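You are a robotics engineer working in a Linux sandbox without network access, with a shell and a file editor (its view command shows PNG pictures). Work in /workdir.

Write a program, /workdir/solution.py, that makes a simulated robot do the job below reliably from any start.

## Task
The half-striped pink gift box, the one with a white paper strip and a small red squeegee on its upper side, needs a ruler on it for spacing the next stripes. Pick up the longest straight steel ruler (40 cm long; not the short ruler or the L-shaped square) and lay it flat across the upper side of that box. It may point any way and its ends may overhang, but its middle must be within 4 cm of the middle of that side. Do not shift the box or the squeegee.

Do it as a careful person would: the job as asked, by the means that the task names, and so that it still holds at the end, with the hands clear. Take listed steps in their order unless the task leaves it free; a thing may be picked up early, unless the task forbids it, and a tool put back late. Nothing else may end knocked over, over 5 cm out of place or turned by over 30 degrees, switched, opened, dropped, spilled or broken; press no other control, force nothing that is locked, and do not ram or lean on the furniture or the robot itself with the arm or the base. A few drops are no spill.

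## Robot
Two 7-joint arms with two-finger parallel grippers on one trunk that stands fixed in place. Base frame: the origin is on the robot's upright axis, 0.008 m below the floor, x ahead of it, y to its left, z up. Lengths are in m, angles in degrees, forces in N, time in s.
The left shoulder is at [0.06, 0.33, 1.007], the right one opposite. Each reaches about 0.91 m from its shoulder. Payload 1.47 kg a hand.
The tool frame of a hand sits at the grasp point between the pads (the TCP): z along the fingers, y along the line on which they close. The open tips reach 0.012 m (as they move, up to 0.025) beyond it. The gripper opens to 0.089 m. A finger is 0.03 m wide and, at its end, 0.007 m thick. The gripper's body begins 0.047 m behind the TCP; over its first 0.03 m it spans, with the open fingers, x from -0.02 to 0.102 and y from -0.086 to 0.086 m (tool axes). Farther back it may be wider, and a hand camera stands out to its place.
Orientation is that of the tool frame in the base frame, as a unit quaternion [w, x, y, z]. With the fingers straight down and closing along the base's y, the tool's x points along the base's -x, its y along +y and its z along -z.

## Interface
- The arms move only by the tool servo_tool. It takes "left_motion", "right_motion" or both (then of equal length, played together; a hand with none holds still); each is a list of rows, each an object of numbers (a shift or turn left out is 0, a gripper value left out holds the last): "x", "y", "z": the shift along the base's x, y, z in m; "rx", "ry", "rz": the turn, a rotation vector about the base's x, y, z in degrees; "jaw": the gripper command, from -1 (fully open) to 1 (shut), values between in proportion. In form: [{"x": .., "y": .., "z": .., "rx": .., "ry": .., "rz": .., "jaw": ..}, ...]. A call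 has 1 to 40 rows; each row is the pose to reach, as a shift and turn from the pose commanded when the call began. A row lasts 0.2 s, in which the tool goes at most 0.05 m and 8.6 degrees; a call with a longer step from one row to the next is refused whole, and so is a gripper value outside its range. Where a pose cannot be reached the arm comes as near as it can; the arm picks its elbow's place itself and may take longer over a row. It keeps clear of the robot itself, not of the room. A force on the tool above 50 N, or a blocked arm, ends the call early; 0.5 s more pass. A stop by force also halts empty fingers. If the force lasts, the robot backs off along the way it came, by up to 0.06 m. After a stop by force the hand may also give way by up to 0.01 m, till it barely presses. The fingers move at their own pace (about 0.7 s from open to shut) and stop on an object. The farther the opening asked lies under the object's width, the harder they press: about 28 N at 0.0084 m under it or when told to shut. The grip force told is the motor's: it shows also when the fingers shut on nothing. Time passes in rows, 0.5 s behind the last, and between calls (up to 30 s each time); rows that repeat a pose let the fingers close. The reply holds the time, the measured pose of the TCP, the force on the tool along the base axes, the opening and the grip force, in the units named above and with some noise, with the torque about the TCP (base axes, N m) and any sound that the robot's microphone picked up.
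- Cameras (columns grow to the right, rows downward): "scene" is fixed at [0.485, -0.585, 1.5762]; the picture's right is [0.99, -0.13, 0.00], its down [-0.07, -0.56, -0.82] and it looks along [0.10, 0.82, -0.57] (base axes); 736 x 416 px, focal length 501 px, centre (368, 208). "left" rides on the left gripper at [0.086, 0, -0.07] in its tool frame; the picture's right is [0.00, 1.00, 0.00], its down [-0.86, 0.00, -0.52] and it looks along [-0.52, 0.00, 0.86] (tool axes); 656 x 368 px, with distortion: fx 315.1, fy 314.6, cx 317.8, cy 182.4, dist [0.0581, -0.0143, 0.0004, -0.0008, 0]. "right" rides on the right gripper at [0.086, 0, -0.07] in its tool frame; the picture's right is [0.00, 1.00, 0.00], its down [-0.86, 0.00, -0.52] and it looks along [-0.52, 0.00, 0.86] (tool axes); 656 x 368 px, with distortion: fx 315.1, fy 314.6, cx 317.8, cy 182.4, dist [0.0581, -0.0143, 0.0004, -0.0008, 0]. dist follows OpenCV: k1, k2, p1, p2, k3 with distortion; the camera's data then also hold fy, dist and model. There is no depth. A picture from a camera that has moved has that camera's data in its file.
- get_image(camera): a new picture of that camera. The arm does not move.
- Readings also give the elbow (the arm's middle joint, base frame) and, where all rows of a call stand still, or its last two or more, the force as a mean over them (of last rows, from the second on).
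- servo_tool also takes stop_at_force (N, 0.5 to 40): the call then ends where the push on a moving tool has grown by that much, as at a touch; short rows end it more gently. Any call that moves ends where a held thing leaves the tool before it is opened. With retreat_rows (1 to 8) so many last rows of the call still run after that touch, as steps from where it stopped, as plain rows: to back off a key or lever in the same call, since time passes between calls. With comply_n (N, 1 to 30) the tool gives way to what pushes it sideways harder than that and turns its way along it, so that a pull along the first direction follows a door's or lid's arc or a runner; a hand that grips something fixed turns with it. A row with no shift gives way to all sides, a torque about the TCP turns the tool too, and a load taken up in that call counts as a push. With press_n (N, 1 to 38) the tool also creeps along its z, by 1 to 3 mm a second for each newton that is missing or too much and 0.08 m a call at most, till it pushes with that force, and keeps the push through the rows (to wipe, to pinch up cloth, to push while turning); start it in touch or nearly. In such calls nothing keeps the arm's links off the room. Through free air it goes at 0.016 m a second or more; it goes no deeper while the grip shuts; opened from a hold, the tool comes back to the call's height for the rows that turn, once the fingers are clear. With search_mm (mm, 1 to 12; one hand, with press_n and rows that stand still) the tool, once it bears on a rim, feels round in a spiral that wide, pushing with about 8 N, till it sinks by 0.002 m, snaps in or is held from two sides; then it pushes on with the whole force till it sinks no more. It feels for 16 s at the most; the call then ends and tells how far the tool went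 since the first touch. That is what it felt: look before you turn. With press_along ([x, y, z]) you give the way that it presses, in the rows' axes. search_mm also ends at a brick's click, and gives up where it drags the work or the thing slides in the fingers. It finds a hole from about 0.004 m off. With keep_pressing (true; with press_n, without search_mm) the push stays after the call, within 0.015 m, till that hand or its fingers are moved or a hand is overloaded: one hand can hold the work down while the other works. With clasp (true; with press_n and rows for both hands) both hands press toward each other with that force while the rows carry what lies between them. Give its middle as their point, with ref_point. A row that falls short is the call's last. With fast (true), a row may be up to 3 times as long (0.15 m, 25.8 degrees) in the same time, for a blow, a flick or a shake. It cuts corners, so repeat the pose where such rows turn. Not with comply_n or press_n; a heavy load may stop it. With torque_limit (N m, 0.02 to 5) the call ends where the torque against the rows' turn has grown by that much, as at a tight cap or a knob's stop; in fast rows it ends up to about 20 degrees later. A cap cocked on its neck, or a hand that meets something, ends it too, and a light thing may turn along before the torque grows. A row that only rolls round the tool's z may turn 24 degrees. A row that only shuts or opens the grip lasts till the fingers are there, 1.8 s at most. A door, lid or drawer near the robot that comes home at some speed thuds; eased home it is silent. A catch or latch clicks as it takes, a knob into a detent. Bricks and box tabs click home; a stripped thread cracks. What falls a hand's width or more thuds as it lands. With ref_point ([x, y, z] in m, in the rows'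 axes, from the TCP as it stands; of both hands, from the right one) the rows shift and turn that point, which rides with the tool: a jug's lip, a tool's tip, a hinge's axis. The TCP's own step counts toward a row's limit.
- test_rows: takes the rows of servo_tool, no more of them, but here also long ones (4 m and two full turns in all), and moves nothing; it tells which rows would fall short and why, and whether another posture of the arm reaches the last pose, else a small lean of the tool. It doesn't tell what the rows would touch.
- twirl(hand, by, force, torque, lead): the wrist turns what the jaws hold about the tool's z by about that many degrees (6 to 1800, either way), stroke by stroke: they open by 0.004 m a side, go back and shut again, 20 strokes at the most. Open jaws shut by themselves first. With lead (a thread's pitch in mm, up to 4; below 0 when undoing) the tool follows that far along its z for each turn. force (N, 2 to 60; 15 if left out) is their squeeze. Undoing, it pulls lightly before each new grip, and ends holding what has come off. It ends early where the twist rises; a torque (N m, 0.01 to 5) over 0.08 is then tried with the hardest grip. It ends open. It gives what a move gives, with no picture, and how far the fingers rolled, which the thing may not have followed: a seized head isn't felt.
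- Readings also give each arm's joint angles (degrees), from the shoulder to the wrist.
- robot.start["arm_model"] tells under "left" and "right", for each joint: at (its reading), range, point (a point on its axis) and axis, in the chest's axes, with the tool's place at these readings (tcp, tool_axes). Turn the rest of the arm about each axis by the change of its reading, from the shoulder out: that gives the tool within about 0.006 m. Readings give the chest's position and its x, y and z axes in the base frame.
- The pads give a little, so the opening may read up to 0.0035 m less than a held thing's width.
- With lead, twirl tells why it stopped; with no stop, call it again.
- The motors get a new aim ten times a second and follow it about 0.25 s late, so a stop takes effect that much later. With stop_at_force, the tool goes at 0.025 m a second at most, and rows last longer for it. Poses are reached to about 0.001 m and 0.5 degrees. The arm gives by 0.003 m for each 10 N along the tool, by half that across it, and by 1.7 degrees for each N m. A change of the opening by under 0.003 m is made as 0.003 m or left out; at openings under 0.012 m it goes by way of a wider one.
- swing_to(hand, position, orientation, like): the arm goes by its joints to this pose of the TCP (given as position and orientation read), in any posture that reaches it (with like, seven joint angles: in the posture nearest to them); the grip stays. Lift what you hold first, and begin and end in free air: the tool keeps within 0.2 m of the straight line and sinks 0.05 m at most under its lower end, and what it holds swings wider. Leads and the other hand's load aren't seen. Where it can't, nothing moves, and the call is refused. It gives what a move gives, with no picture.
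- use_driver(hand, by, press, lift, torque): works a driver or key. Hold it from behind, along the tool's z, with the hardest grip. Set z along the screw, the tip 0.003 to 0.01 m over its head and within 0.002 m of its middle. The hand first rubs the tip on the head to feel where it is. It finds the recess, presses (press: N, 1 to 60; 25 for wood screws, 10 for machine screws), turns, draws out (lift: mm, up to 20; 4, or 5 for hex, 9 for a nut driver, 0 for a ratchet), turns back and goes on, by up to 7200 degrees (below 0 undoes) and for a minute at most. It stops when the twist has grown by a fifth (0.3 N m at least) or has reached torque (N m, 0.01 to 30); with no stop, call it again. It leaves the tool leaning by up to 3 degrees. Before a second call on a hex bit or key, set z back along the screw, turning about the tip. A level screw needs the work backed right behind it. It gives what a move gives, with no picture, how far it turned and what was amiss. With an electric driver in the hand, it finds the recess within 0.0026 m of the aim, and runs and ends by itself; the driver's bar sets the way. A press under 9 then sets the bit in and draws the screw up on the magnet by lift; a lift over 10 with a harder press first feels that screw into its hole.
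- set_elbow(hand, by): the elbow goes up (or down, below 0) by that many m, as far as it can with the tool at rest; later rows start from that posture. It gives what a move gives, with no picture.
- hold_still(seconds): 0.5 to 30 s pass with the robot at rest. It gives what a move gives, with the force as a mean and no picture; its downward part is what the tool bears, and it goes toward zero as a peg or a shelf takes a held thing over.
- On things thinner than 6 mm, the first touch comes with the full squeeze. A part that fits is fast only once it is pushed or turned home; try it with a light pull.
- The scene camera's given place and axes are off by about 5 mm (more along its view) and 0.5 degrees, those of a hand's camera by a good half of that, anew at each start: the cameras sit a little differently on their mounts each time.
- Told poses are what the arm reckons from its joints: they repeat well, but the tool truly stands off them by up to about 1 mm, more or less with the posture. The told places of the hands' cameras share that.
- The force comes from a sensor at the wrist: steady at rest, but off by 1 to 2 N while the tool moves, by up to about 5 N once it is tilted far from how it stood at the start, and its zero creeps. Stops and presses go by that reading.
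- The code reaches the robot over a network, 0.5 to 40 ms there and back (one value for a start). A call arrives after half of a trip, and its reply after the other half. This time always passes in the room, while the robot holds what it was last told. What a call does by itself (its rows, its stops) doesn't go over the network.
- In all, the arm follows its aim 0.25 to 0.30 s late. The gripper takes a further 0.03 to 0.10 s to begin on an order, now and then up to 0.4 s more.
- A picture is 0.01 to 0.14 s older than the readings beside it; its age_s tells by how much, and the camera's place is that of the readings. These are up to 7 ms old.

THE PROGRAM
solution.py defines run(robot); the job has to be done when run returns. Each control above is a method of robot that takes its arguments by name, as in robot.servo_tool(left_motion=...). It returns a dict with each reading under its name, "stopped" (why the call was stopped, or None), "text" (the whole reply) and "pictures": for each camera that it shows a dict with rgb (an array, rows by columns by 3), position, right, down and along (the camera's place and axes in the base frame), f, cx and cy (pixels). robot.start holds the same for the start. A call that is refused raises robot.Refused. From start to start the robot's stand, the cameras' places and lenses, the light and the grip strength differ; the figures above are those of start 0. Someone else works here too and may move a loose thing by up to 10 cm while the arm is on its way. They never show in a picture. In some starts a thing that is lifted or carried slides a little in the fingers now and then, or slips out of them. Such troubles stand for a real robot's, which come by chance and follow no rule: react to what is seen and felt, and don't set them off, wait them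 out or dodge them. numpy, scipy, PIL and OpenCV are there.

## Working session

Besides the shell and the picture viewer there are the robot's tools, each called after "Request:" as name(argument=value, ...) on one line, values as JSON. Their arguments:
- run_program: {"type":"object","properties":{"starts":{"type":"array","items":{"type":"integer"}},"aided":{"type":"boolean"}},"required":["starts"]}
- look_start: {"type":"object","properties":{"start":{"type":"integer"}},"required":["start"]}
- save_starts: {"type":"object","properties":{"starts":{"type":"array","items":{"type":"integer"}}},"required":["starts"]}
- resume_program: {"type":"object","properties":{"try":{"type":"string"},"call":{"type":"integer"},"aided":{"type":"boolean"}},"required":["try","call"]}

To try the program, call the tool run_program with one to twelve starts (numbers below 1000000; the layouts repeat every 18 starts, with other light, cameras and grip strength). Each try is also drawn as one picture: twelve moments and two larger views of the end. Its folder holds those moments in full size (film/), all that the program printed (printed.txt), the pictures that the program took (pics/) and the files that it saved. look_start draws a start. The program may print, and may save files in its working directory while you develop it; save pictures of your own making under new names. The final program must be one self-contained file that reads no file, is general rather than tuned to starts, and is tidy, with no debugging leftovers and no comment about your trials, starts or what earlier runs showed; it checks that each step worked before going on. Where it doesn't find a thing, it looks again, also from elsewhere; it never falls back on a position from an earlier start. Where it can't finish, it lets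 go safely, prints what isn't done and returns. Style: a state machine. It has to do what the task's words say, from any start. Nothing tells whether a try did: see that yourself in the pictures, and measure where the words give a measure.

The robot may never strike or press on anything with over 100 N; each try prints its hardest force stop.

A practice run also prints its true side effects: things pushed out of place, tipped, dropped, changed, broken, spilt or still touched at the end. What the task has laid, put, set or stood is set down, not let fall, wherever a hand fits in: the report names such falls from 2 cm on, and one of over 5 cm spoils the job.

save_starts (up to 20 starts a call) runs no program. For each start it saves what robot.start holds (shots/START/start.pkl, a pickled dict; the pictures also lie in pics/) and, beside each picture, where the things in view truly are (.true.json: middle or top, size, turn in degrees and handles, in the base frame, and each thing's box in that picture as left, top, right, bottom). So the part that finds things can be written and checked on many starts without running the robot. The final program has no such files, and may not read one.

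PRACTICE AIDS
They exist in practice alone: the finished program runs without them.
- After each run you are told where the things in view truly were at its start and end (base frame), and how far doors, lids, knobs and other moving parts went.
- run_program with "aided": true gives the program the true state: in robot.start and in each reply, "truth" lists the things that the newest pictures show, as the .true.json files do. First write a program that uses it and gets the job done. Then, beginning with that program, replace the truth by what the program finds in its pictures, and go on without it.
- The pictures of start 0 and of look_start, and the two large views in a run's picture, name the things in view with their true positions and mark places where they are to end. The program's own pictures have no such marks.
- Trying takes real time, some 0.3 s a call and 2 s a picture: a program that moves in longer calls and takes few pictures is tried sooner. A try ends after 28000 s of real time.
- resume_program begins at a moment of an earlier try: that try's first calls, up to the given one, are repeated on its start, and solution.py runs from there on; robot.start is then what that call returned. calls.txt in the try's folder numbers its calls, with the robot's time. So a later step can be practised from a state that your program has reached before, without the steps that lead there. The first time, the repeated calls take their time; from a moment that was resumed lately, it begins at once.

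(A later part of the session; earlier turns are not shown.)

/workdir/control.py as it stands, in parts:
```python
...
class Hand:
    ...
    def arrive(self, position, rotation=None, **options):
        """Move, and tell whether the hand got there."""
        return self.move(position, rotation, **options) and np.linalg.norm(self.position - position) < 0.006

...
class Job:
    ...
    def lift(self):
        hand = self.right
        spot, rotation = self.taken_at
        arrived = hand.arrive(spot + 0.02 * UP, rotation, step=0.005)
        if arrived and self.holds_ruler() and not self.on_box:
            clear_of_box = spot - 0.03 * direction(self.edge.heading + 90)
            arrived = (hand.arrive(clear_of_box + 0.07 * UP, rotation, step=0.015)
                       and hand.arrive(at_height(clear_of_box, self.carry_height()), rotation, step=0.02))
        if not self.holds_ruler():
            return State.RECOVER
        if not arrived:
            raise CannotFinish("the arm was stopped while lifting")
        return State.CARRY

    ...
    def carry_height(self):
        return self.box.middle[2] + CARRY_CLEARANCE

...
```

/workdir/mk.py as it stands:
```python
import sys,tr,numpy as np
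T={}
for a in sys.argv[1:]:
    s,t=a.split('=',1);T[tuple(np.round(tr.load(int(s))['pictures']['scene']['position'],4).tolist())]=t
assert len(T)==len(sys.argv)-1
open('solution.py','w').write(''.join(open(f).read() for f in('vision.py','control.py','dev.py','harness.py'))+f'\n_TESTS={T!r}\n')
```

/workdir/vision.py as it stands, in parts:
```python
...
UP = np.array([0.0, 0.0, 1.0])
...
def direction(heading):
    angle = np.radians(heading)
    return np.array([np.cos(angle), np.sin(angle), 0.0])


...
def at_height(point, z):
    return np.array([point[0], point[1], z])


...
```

Request:
run_program(starts=[2000,2001,2002,2003,2004,2005,2006], aided=true)

```text
start 2000: the program ran to its end; ended at 157 s after 101 calls; force stops 0; side effects: none; picture: runs/014_start2000/film.png
truly, at the start (base frame, m): long steel ruler middle [0.78, 0.076, 0.795], turned -163.0 degrees; gift box upper side top [0.655, 0.26, 1.065], turned -60.0 degrees; glued strip end middle [0.459, 0.326, 1.025], its own corners [[0.435, 0.312, 1.012], [0.483, 0.339, 1.012], [0.483, 0.339, 1.037], [0.435, 0.312, 1.037]], 38% lying open; glued strip end middle [0.461, 0.326, 0.97], its own corners [[0.439, 0.314, 0.958], [0.483, 0.339, 0.958], [0.483, 0.339, 0.983], [0.439, 0.314, 0.983]], 38% lying open; glued strip end middle [0.457, 0.324, 0.916], its own corners [[0.432, 0.309, 0.903], [0.483, 0.339, 0.903], [0.483, 0.339, 0.928], [0.432, 0.309, 0.928]], 42% lying open; glued strip middle [0.583, 0.382, 1.064], its own corners [[0.738, 0.482, 1.062], [0.416, 0.303, 1.063], [0.428, 0.281, 1.063], [0.75, 0.461, 1.062]], 100% lying open; red squeegee middle [0.634, 0.385, 1.067], turned -60.0 degrees; glued strip end middle [0.459, 0.325, 0.861], its own corners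 [[0.435, 0.311, 0.849], [0.483, 0.339, 0.849], [0.483, 0.339, 0.874], [0.435, 0.311, 0.874]], 34% lying open; paper scrap middle [0.504, -0.205, 0.792], its own corners [[0.514, -0.193, 0.792], [0.49, -0.201, 0.792], [0.494, -0.217, 0.792], [0.519, -0.209, 0.792]], 100% lying open; half-striped gift box middle [0.645, 0.278, 0.928], turned -60.0 degrees
truly, at the end (base frame, m): long steel ruler middle [0.646, 0.267, 1.065], turned -150.0 degrees; gift box upper side top [0.655, 0.26, 1.065], turned -60.0 degrees; glued strip end middle [0.459, 0.325, 1.025], its own corners [[0.435, 0.312, 1.012], [0.483, 0.339, 1.012], [0.483, 0.339, 1.037], [0.435, 0.312, 1.037]], 38% lying open; glued strip end middle [0.461, 0.326, 0.97], its own corners [[0.439, 0.313, 0.958], [0.483, 0.339, 0.958], [0.483, 0.339, 0.983], [0.439, 0.314, 0.983]], 38% lying open; glued strip end middle [0.457, 0.324, 0.916], its own corners [[0.432, 0.309, 0.903], [0.483, 0.339, 0.903], [0.483, 0.339, 0.928], [0.432, 0.309, 0.928]], 42% lying open; glued strip middle [0.583, 0.382, 1.064], its own corners [[0.738, 0.482, 1.062], [0.416, 0.303, 1.063], [0.428, 0.281, 1.063], [0.75, 0.461, 1.062]], 100% lying open; red squeegee middle [0.634, 0.385, 1.067], turned -60.0 degrees; glued strip end middle [0.459, 0.325, 0.861], its own corners [[0.435, 0.311, 0.849], [0.483, 0.339, 0.849], [0.483, 0.339, 0.874], [0.435, 0.311, 0.874]], 34% lying open; half-striped gift box middle [0.645, 0.277, 0.928], turned -60.0 degrees; paper offcut middle [0.704, 0.112, 0.792], its own corners [[0.712, 0.135, 0.792], [0.68, 0.107, 0.792], [0.696, 0.089, 0.792], [0.728, 0.117, 0.792]], 100% lying open; paper scrap middle [0.504, -0.205, 0.792], its own corners [[0.514, -0.193, 0.792], [0.49, -0.201, 0.792], [0.494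, -0.217, 0.792], [0.519, -0.209, 0.792]], 100% lying open
truly, parts that move: tool drawer slides from 0 (shut) to 300 (open) mm: 0 at the start, 0 to 0 on the way, 0 at the end
TEST _lift_drop(0.08)
The ruler sits differently in the fingers; aiming again.
The ruler sits differently in the fingers; aiming again.
Done: the ruler lies on the box, 0.9 cm from the middle of its upper side.

start 2001: the program ran to its end; ended at 177 s after 108 calls; force stops 0; side effects: long ruler on the floor; picture: runs/014_start2001/film.png
truly, at the start (base frame, m): long steel ruler middle [0.793, 0.065, 0.799], turned -167.0 degrees; gift box upper side top [0.678, 0.256, 1.069], turned -63.0 degrees; glued strip end middle [0.486, 0.332, 1.029], its own corners [[0.462, 0.32, 1.016], [0.511, 0.344, 1.016], [0.511, 0.344, 1.041], [0.462, 0.32, 1.041]], 38% lying open; glued strip end middle [0.488, 0.333, 0.974], its own corners [[0.466, 0.321, 0.962], [0.511, 0.344, 0.962], [0.511, 0.344, 0.987], [0.466, 0.321, 0.987]], 38% lying open; glued strip middle [0.613, 0.381, 1.068], its own corners [[0.773, 0.473, 1.066], [0.443, 0.312, 1.067], [0.453, 0.29, 1.067], [0.784, 0.451, 1.066]], 100% lying open; glued strip end middle [0.485, 0.331, 0.92], its own corners [[0.458, 0.318, 0.907], [0.511, 0.344, 0.907], [0.511, 0.344, 0.932], [0.458, 0.318, 0.932]], 42% lying open; red squeegee middle [0.664, 0.382, 1.072], turned -63.0 degrees
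truly, at the end (base frame, m): long steel ruler middle [0.263, -0.097, -0.003], turned 43.0 degrees; gift box upper side top [0.678, 0.256, 1.069], turned -63.0 degrees; glued strip end middle [0.486, 0.332, 1.029], its own corners [[0.462, 0.32, 1.016], [0.511, 0.344, 1.016], [0.511, 0.344, 1.041], [0.462, 0.32, 1.041]], 38% lying open; glued strip middle [0.613, 0.381, 1.068], its own corners [[0.773, 0.473, 1.066], [0.443, 0.312, 1.067], [0.453, 0.29, 1.067], [0.784, 0.451, 1.066]], 100% lying open; glued strip end middle [0.488, 0.333, 0.974], its own corners [[0.466, 0.321, 0.962], [0.511, 0.344, 0.962], [0.511, 0.344, 0.987], [0.465, 0.321, 0.987]], 38% lying open; red squeegee middle [0.664, 0.382, 1.072], turned -63.0 degrees; glued strip end middle [0.485, 0.331, 0.92], its own corners [[0.458, 0.318, 0.907], [0.511, 0.344, 0.907], [0.511, 0.344, 0.932], [0.458, 0.318, 0.932]], 42% lying open; half-striped gift box middle [0.669, 0.274, 0.933], turned -63.0 degrees
truly, parts that move: tool drawer slides from 0 (shut) to 300 (open) mm: 0 at the start, 0 to 0 on the way, 0 at the end
TEST _carry_drop(0.0)
The ruler has left the fingers; looking for it again.
Not done: the ruler is not confirmed on the middle of the box (FIND_RULER: the long ruler or the bench's edge is not to be seen).

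start 2002: the program ran to its end; ended at 202 s after 124 calls; force stops 0; side effects: none; picture: runs/014_start2002/film.png
truly, at the start (base frame, m): long steel ruler middle [0.803, -0.054, 0.802], turned -173.0 degrees; gift box upper side top [0.711, 0.149, 1.072], turned -70.0 degrees; glued strip end middle [0.529, 0.247, 1.032], its own corners [[0.503, 0.237, 1.019], [0.555, 0.256, 1.019], [0.555, 0.256, 1.044], [0.503, 0.237, 1.044]], 38% lying open; glued strip end middle [0.531, 0.247, 0.977], its own corners [[0.507, 0.238, 0.965], [0.555, 0.256, 0.965], [0.555, 0.256, 0.99], [0.507, 0.239, 0.99]], 38% lying open
truly, at the end (base frame, m): long steel ruler middle [0.698, 0.152, 1.072], turned -159.0 degrees; gift box upper side top [0.711, 0.149, 1.072], turned -70.0 degrees; glued strip end middle [0.529, 0.247, 1.032], its own corners [[0.503, 0.237, 1.019], [0.555, 0.256, 1.019], [0.555, 0.256, 1.044], [0.503, 0.237, 1.044]], 38% lying open; glued strip end middle [0.531, 0.247, 0.977], its own corners [[0.507, 0.238, 0.965], [0.555, 0.256, 0.965], [0.555, 0.256, 0.99], [0.507, 0.238, 0.99]], 38% lying open; glued strip end middle [0.527, 0.246, 0.923], its own corners [[0.499, 0.235, 0.91], [0.555, 0.256, 0.91], [0.555, 0.256, 0.935], [0.499, 0.235, 0.935]], 42% lying open; glued strip middle [0.661, 0.281, 1.071], its own corners [[0.83, 0.354, 1.069], [0.483, 0.231, 1.07], [0.491, 0.208, 1.07], [0.838, 0.331, 1.069]], 100% lying open; red squeegee middle [0.711, 0.276, 1.074], turned -70.0 degrees; glued strip end middle [0.529, 0.246, 0.868], its own corners [[0.503, 0.237, 0.856], [0.555, 0.256, 0.856], [0.555, 0.256, 0.881], [0.503, 0.237, 0.881]], 34% lying open; half-striped gift box middle [0.704, 0.168, 0.935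], turned -70.0 degrees; paper offcut middle [0.738, -0.003, 0.799], its own corners [[0.75, 0.018, 0.799], [0.714, -0.004, 0.799], [0.726, -0.024, 0.799], [0.762, -0.003, 0.799]], 100% lying open; paper scrap middle [0.484, -0.284, 0.799], its own corners [[0.495, -0.274, 0.799], [0.47, -0.277, 0.799], [0.472, -0.294, 0.799], [0.497, -0.291, 0.799]], 100% lying open
truly, parts that move: tool drawer slides from 0 (shut) to 300 (open) mm: 0 at the start, 0 to 0 on the way, 0 at the end
TEST _carry_drop(0.3)
The ruler has left the fingers; looking for it again.
Done: the ruler lies on the box, 1.7 cm from the middle of its upper side.

start 2003: the program ran to its end; ended at 163 s after 104 calls; force stops 0; side effects: none; picture: runs/014_start2003/film.png
truly, at the start (base frame, m): long steel ruler middle [0.758, 0.118, 0.796], turned -162.0 degrees; gift box upper side top [0.628, 0.299, 1.066], turned -59.0 degrees; glued strip end middle [0.431, 0.361, 1.026], its own corners [[0.407, 0.346, 1.014], [0.454, 0.375, 1.014], [0.454, 0.375, 1.039], [0.407, 0.346, 1.039]], 38% lying open; glued strip end middle [0.432, 0.361, 0.972], its own corners [[0.411, 0.348, 0.959], [0.454, 0.375, 0.959], [0.454, 0.375, 0.984], [0.411, 0.348, 0.984]], 38% lying open; glued strip middle [0.553, 0.42, 1.066], its own corners [[0.706, 0.523, 1.064], [0.389, 0.337, 1.065], [0.401, 0.316, 1.065], [0.718, 0.502, 1.064]], 100% lying open; glued strip end middle [0.429, 0.359, 0.917], its own corners [[0.404, 0.344, 0.905], [0.454, 0.375, 0.905], [0.454, 0.375, 0.93], [0.404, 0.344, 0.93]], 42% lying open; red squeegee middle [0.604, 0.424, 1.069], turned -59.0 degrees; paper scrap middle [0.488, -0.169, 0.794], its own corners [[0.497, -0.157, 0.794], [0.473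, -0.165, 0.794], [0.478, -0.181, 0.794], [0.502, -0.173, 0.794]], 100% lying open
truly, at the end (base frame, m): long steel ruler middle [0.605, 0.304, 1.067], turned -164.0 degrees; gift box upper side top [0.628, 0.299, 1.066], turned -59.0 degrees; glued strip end middle [0.431, 0.36, 1.026], its own corners [[0.407, 0.346, 1.014], [0.454, 0.374, 1.014], [0.454, 0.374, 1.039], [0.407, 0.346, 1.039]], 34% lying open; glued strip end middle [0.432, 0.361, 0.972], its own corners [[0.411, 0.348, 0.959], [0.454, 0.374, 0.959], [0.454, 0.374, 0.984], [0.411, 0.348, 0.984]], 38% lying open; glued strip end middle [0.429, 0.359, 0.917], its own corners [[0.404, 0.344, 0.905], [0.454, 0.374, 0.905], [0.454, 0.374, 0.93], [0.404, 0.344, 0.93]], 42% lying open; glued strip middle [0.553, 0.42, 1.066], its own corners [[0.706, 0.523, 1.064], [0.389, 0.337, 1.065], [0.401, 0.316, 1.065], [0.718, 0.502, 1.064]], 100% lying open; glued strip end middle [0.431, 0.36, 0.863], its own corners [[0.407, 0.346, 0.85], [0.454, 0.374, 0.85], [0.454, 0.374, 0.875], [0.407, 0.346, 0.875]], 30% lying open; red squeegee middle [0.604, 0.424, 1.069], turned -59.0 degrees; half-striped gift box middle [0.617, 0.317, 0.93], turned -59.0 degrees; paper offcut middle [0.68, 0.153, 0.794], its own corners [[0.687, 0.176, 0.794], [0.657, 0.147, 0.794], [0.673, 0.13, 0.794], [0.704, 0.158, 0.794]], 100% lying open; glued strip end middle [0.666, 0.504, 1.026], its own corners [[0.64, 0.488, 1.014], [0.692, 0.52, 1.014], [0.692, 0.52, 1.039], [0.64, 0.488, 1.039]], 42% lying open
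truly, parts that move: tool drawer slides from 0 (shut) to 300 (open) mm: 0 at the start, 0 to 0 on the way, 0 at the end
TEST _carry_drop(0.75)
The ruler has left the fingers; looking for it again.
The ruler lies 7.2 cm off the middle of the box; taking it again.
Done: the ruler lies on the box, 1.8 cm from the middle of its upper side.

start 2004: the program ran to its end; ended at 111 s after 70 calls; force stops 0; side effects: none; picture: runs/014_start2004/film.png
truly, at the start (base frame, m): long steel ruler middle [0.742, -0.087, 0.81], turned -171.0 degrees; gift box upper side top [0.642, 0.112, 1.08], turned -68.0 degrees; glued strip end middle [0.456, 0.203, 1.04], its own corners [[0.431, 0.193, 1.027], [0.482, 0.214, 1.027], [0.482, 0.214, 1.052], [0.431, 0.193, 1.052]], 38% lying open; glued strip end middle [0.458, 0.204, 0.985], its own corners [[0.435, 0.194, 0.973], [0.482, 0.214, 0.973], [0.482, 0.214, 0.998], [0.435, 0.194, 0.998]], 38% lying open; glued strip middle [0.587, 0.243, 1.079], its own corners [[0.753, 0.322, 1.078], [0.411, 0.186, 1.078], [0.42, 0.163, 1.078], [0.762, 0.299, 1.078]], 100% lying open; glued strip end middle [0.455, 0.202, 0.931], its own corners [[0.427, 0.191, 0.918], [0.482, 0.214, 0.918], [0.482, 0.214, 0.943], [0.427, 0.191, 0.943]], 42% lying open; red squeegee middle [0.637, 0.239, 1.082], turned -67.0 degrees
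truly, at the end (base frame, m): long steel ruler middle [0.629, 0.121, 1.08], turned -158.0 degrees; gift box upper side top [0.642, 0.112, 1.08], turned -68.0 degrees; glued strip end middle [0.456, 0.203, 1.04], its own corners [[0.431, 0.193, 1.027], [0.482, 0.213, 1.027], [0.482, 0.213, 1.052], [0.431, 0.193, 1.052]], 38% lying open; glued strip end middle [0.458, 0.204, 0.985], its own corners [[0.435, 0.194, 0.973], [0.482, 0.213, 0.973], [0.482, 0.213, 0.998], [0.435, 0.194, 0.998]], 38% lying open; glued strip end middle [0.455, 0.202, 0.931], its own corners [[0.427, 0.191, 0.918], [0.482, 0.213, 0.918], [0.482, 0.213, 0.943], [0.427, 0.191, 0.943]], 42% lying open; glued strip middle [0.587, 0.243, 1.079], its own corners [[0.753, 0.322, 1.078], [0.411, 0.186, 1.078], [0.42, 0.163, 1.078], [0.762, 0.299, 1.078]], 100% lying open; red squeegee middle [0.637, 0.239, 1.082], turned -67.0 degrees; glued strip end middle [0.457, 0.203, 0.876], its own corners [[0.431, 0.192, 0.864], [0.482, 0.213, 0.864], [0.482, 0.213, 0.889], [0.431, 0.192, 0.889]], 34% lying open; half-striped gift box middle [0.634, 0.131, 0.944], turned -68.0 degrees; paper offcut middle [0.671, -0.041, 0.807], its own corners [[0.682, -0.019, 0.807], [0.647, -0.043, 0.807], [0.66, -0.062, 0.807], [0.695, -0.039, 0.807]], 100% lying open
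truly, parts that move: tool drawer slides from 0 (shut) to 300 (open) mm: 0 at the start, 0 to 0 on the way, 0 at the end
TEST _lie(12,0.0)
The ruler sits differently in the fingers; aiming again.
Done: the ruler lies on the box, 0.8 cm from the middle of its upper side.

start 2005: the program ran to its end; ended at 135 s after 85 calls; force stops 0; side effects: none; picture: runs/014_start2005/film.png
truly, at the start (base frame, m): long steel ruler middle [0.734, -0.12, 0.801], turned -173.0 degrees; gift box upper side top [0.641, 0.083, 1.071], turned -70.0 degrees; glued strip end middle [0.459, 0.181, 1.031], its own corners [[0.433, 0.171, 1.018], [0.485, 0.19, 1.018], [0.485, 0.19, 1.043], [0.433, 0.171, 1.043]], 38% lying open; glued strip end middle [0.461, 0.181, 0.976], its own corners [[0.437, 0.172, 0.964], [0.485, 0.19, 0.964], [0.485, 0.19, 0.989], [0.437, 0.172, 0.989]], 38% lying open; glued strip middle [0.591, 0.215, 1.07], its own corners [[0.76, 0.288, 1.068], [0.413, 0.165, 1.069], [0.422, 0.142, 1.069], [0.769, 0.265, 1.068]], 100% lying open; glued strip end middle [0.457, 0.18, 0.922], its own corners [[0.43, 0.169, 0.909], [0.485, 0.19, 0.909], [0.485, 0.19, 0.934], [0.43, 0.169, 0.934]], 42% lying open; red squeegee middle [0.641, 0.21, 1.073], turned -70.0 degrees; glued strip end middle [0.459, 0.18, 0.867], its own corners [[0.434, 0.171, 0.855], [0.485, 0.19, 0.855], [0.485, 0.19, 0.88], [0.434, 0.171, 0.88]], 34% lying open; half-striped gift box middle [0.634, 0.102, 0.935], turned -70.0 degrees; glued strip end middle [0.718, 0.277, 1.031], its own corners [[0.689, 0.266, 1.018], [0.746, 0.288, 1.018], [0.746, 0.288, 1.043], [0.689, 0.266, 1.043]], 42% lying open
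truly, at the end (base frame, m): long steel ruler middle [0.623, 0.092, 1.071], turned -173.0 degrees; gift box upper side top [0.641, 0.083, 1.071], turned -70.0 degrees; glued strip end middle [0.459, 0.18, 1.031], its own corners [[0.433, 0.171, 1.018], [0.485, 0.19, 1.018], [0.485, 0.19, 1.043], [0.433, 0.171, 1.043]], 38% lying open; glued strip end middle [0.461, 0.181, 0.976], its own corners [[0.437, 0.172, 0.964], [0.485, 0.19, 0.964], [0.485, 0.19, 0.989], [0.437, 0.172, 0.989]], 38% lying open; glued strip end middle [0.458, 0.179, 0.922], its own corners [[0.43, 0.169, 0.909], [0.485, 0.19, 0.909], [0.485, 0.19, 0.934], [0.43, 0.169, 0.934]], 42% lying open; glued strip middle [0.591, 0.215, 1.07], its own corners [[0.76, 0.288, 1.069], [0.413, 0.165, 1.069], [0.422, 0.142, 1.069], [0.769, 0.265, 1.069]], 100% lying open; glued strip end middle [0.459, 0.18, 0.867], its own corners [[0.434, 0.171, 0.855], [0.485, 0.19, 0.855], [0.485, 0.19, 0.88], [0.434, 0.171, 0.88]], 34% lying open; red squeegee middle [0.641, 0.21, 1.073], turned -70.0 degrees; half-striped gift box middle [0.634, 0.102, 0.935], turned -70.0 degrees; paper offcut middle [0.665, -0.071, 0.798], its own corners [[0.676, -0.05, 0.798], [0.64, -0.072, 0.798], [0.653, -0.092, 0.798], [0.689, -0.07, 0.798]], 100% lying open
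truly, parts that move: tool drawer slides from 0 (shut) to 300 (open) mm: 0 at the start, 0 to 0 on the way, 0 at the end
TEST _lie(14,0.0,True)
The ruler lies 5.3 cm off the middle of the box; taking it again.
Done: the ruler lies on the box, 1.4 cm from the middle of its upper side.

start 2006: the program ran to its end; ended at 149 s after 78 calls; force stops 0; side effects: none; picture: runs/014_start2006/film.png
truly, at the start (base frame, m): long steel ruler middle [0.74, -0.105, 0.809], turned -173.0 degrees; gift box upper side top [0.648, 0.098, 1.079], turned -70.0 degrees; glued strip end middle [0.466, 0.196, 1.039], its own corners [[0.44, 0.186, 1.027], [0.492, 0.205, 1.027], [0.492, 0.205, 1.052], [0.44, 0.186, 1.052]], 38% lying open; glued strip end middle [0.468, 0.196, 0.985], its own corners [[0.444, 0.187, 0.972], [0.492, 0.205, 0.972], [0.492, 0.205, 0.997], [0.444, 0.187, 0.997]], 38% lying open; glued strip middle [0.598, 0.23, 1.078], its own corners [[0.767, 0.303, 1.076], [0.42, 0.18, 1.077], [0.428, 0.157, 1.077], [0.775, 0.28, 1.076]], 100% lying open; glued strip end middle [0.464, 0.195, 0.93], its own corners [[0.437, 0.184, 0.918], [0.492, 0.205, 0.918], [0.492, 0.205, 0.943], [0.437, 0.184, 0.943]], 42% lying open; red squeegee middle [0.648, 0.224, 1.082], turned -70.0 degrees; paper scrap middle [0.42, -0.335, 0.807], its own corners [[0.432, -0.325, 0.806], [0.407, -0.328, 0.806], [0.409, -0.345, 0.806], [0.434, -0.342, 0.807]], 100% lying open
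truly, at the end (base frame, m): long steel ruler middle [0.509, -0.132, 0.81], turned -174.0 degrees; gift box upper side top [0.648, 0.098, 1.079], turned -70.0 degrees; paper scrap middle [0.42, -0.335, 0.807], its own corners [[0.432, -0.325, 0.806], [0.407, -0.328, 0.806], [0.409, -0.345, 0.806], [0.434, -0.342, 0.807]], 100% lying open; glued strip end middle [0.466, 0.196, 1.039], its own corners [[0.44, 0.186, 1.027], [0.492, 0.205, 1.027], [0.492, 0.205, 1.052], [0.44, 0.186, 1.052]], 38% lying open; glued strip middle [0.598, 0.23, 1.078], its own corners [[0.767, 0.303, 1.076], [0.42, 0.18, 1.077], [0.428, 0.157, 1.077], [0.775, 0.28, 1.076]], 100% lying open; tool drawer middle [0.559, -0.417, 0.705], slid to 0.0 (shut 0.0, open 0.3); glued strip end middle [0.468, 0.196, 0.985], its own corners [[0.444, 0.187, 0.972], [0.492, 0.205, 0.972], [0.492, 0.205, 0.997], [0.444, 0.187, 0.997]], 38% lying open; red squeegee middle [0.648, 0.224, 1.082], turned -70.0 degrees; cardboard glue board middle [0.678, -0.347, 0.808], turned -96.0 degrees; paper offcut middle [0.671, -0.056, 0.807], its own corners [[0.683, -0.035, 0.806], [0.647, -0.057, 0.806], [0.66, -0.078, 0.806], [0.695, -0.055, 0.806]], 100% lying open; glued strip end middle [0.464, 0.195, 0.93], its own corners [[0.437, 0.184, 0.918], [0.492, 0.205, 0.918], [0.492, 0.205, 0.943], [0.437, 0.184, 0.943]], 42% lying open; glued strip end middle [0.466, 0.195, 0.876], its own corners [[0.44, 0.186, 0.863], [0.492, 0.205, 0.863], [0.492, 0.205, 0.888], [0.44, 0.186, 0.888]], 34% lying open
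truly, parts that move: tool drawer slides from 0 (shut) to 300 (open) mm: 0 at the start, 0 to 0 on the way, 0 at the end
TEST _giveup("set_down")
Not done: the ruler is not confirmed on the middle of the box (SET_DOWN: harness).
```

```bash
cd /workdir && for s in 2000 2002 2003; do echo == $s; grep -v ' mv ' runs/014_start$s/log.txt | sed -n '/HARNESS/,$p' | cut -c1-170; done
```

```text
== 2000
HARNESS dropped at [ 0.4002 -0.0386  0.8758] -> Ruler(middle=array([0.563, 0.032, 0.875]), heading=24.0, score=0.0)
STATE lift
STATE carry
STATE set_down
   ruler_near Ruler(middle=array([0.6796, 0.3115, 1.0869]), heading=36.55190720889806, score=0.6326152682304382) off 0.0724
SAY The ruler sits differently in the fingers; aiming again.
STATE carry
STATE set_down
   ruler_near Ruler(middle=array([0.6145, 0.2488, 1.0866]), heading=30.06681372807948, score=0.6575445532798767) off 0.044
SAY The ruler sits differently in the fingers; aiming again.
STATE carry
STATE set_down
   ruler_near Ruler(middle=array([0.6488, 0.2666, 1.0865]), heading=29.824350431755846, score=0.6426231265068054) off 0.004
STATE check
   ruler_anywhere Ruler(middle=array([0.6514, 0.2659, 1.0622]), heading=29.5, score=0.7262786626815796)
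SAY Done: the ruler lies on the box, 0.9 cm from the middle of its upper side.
== 2002
HARNESS dropped at [ 0.4475 -0.0545  1.1083] -> Ruler(middle=array([ 0.583, -0.045,  0.802]), heading=15.0, score=0.0)
STATE carry
STATE recover
SAY The ruler has left the fingers; looking for it again.
STATE check
   ruler_anywhere Ruler(middle=array([0.6529, 0.2917, 1.0679]), heading=85.25, score=0.12659867107868195)
   ruler_anywhere Ruler(middle=array([0.6158, 0.2117, 1.0679]), heading=85.75, score=0.13278824090957642)
   ruler_anywhere Ruler(middle=array([0.6592, 0.301 , 1.0679]), heading=88.75, score=0.1229114904999733)
   ruler_anywhere Ruler(middle=array([0.6558, 0.2933, 1.0679]), heading=-91.5, score=0.13477259874343872)
STATE stage_hand
STATE find_ruler
   ruler_anywhere Ruler(middle=array([ 0.5818, -0.0234,  0.801 ]), heading=13.5, score=0.6499704122543335)
   ruler_near Ruler(middle=array([ 0.5825, -0.0418,  0.801 ]), heading=14.5, score=0.638570249080658) off 0.0219
   find_bench_edge BenchEdge(heading=-5.5, offset=0.47826134403985504)
STATE grip
   band_in_place 0.7022122983579282
STATE lift
STATE carry
STATE set_down
   ruler_near Ruler(middle=array([0.7007, 0.152 , 1.0921]), heading=20.457966995039445, score=0.6642352938652039) off 0.0061
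STATE check
   ruler_anywhere Ruler(middle=array([0.6991, 0.1501, 1.0679]), heading=20.25, score=0.7507327795028687)
SAY Done: the ruler lies on the box, 1.7 cm from the middle of its upper side.
== 2003
HARNESS dropped at [0.4484 0.1572 1.1059] -> Ruler(middle=array([0.596, 0.238, 1.067]), heading=29.0, score=0.0)
STATE carry
STATE recover
SAY The ruler has left the fingers; looking for it again.
STATE check
   ruler_anywhere Ruler(middle=array([0.6016, 0.2454, 1.0657]), heading=16.25, score=0.7663504481315613)
SAY The ruler lies 7.2 cm off the middle of the box; taking it again.
STATE grip
   band_in_place 0.6809664125795718
STATE lift
STATE carry
STATE set_down
   ruler_near Ruler(middle=array([0.5965, 0.3021, 1.0901]), heading=16.248461009700968, score=0.6750906705856323) off 0.014
STATE check
   ruler_anywhere Ruler(middle=array([0.6055, 0.3039, 1.0657]), heading=16.25, score=0.7483460307121277)
SAY Done: the ruler lies on the box, 1.8 cm from the middle of its upper side.
```

View /workdir/runs/014_start2001/film.png

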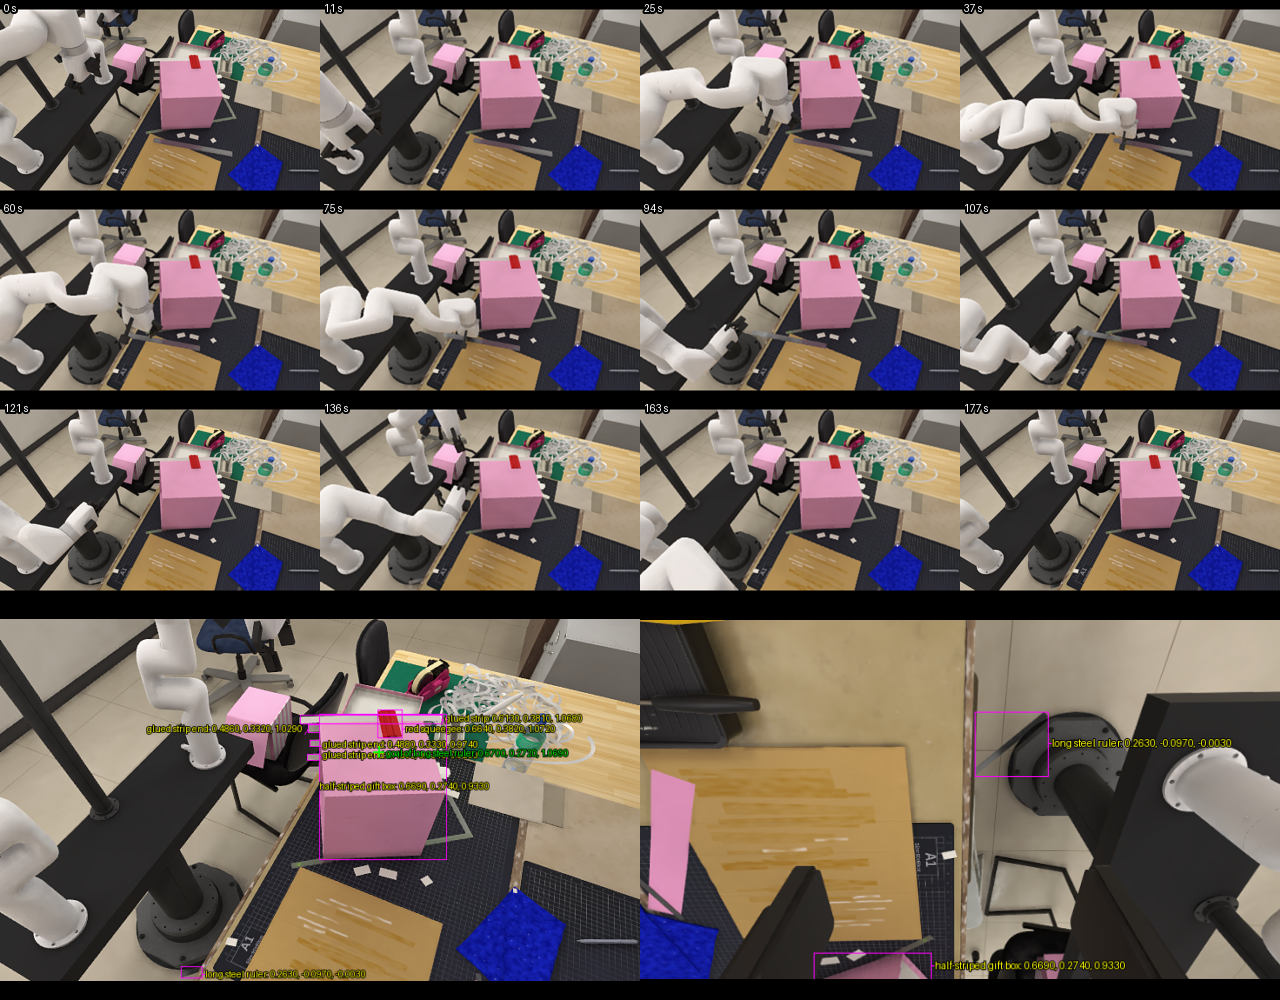

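```bash
cd /workdir && python - <<'E'
s=open('control.py').read()
def rep(a,b):
    global s
    assert s.count(a)==1,(s.count(a),a)
    s=s.replace(a,b)
rep('''            arrived = (hand.arrive(clear_of_box + 0.07 * UP, rotation, step=0.015)
                       and hand.arrive(at_height(clear_of_box, self.carry_height()), rotation, step=0.02))
''','''            over_bench = clear_of_box + 0.08 * direction(self.edge.heading)
            way = clear_of_box + 0.08 * UP, over_bench + 0.13 * UP, at_height(over_bench, self.carry_height())
            arrived = all(hand.arrive(point, rotation, step=0.018) for point in way)
''')
open('control.py','w').write(s)
E
python mk.py '2007=_moved("slide",0,-0.08,0)' '2020=_moved("slide",0.07,-0.02,0)' '2009=_moved("slide",0,-0.06,-25)' '2010=_moved("slide",-0.03,-0.06,25)' '2011=_moved("grip",0.06,-0.03,0)' '2012=_moved("grip",0.0,-0.07,0)' '2013=_moved("grip",0.015,0.02,-6)'
```

```text
(no output)
```

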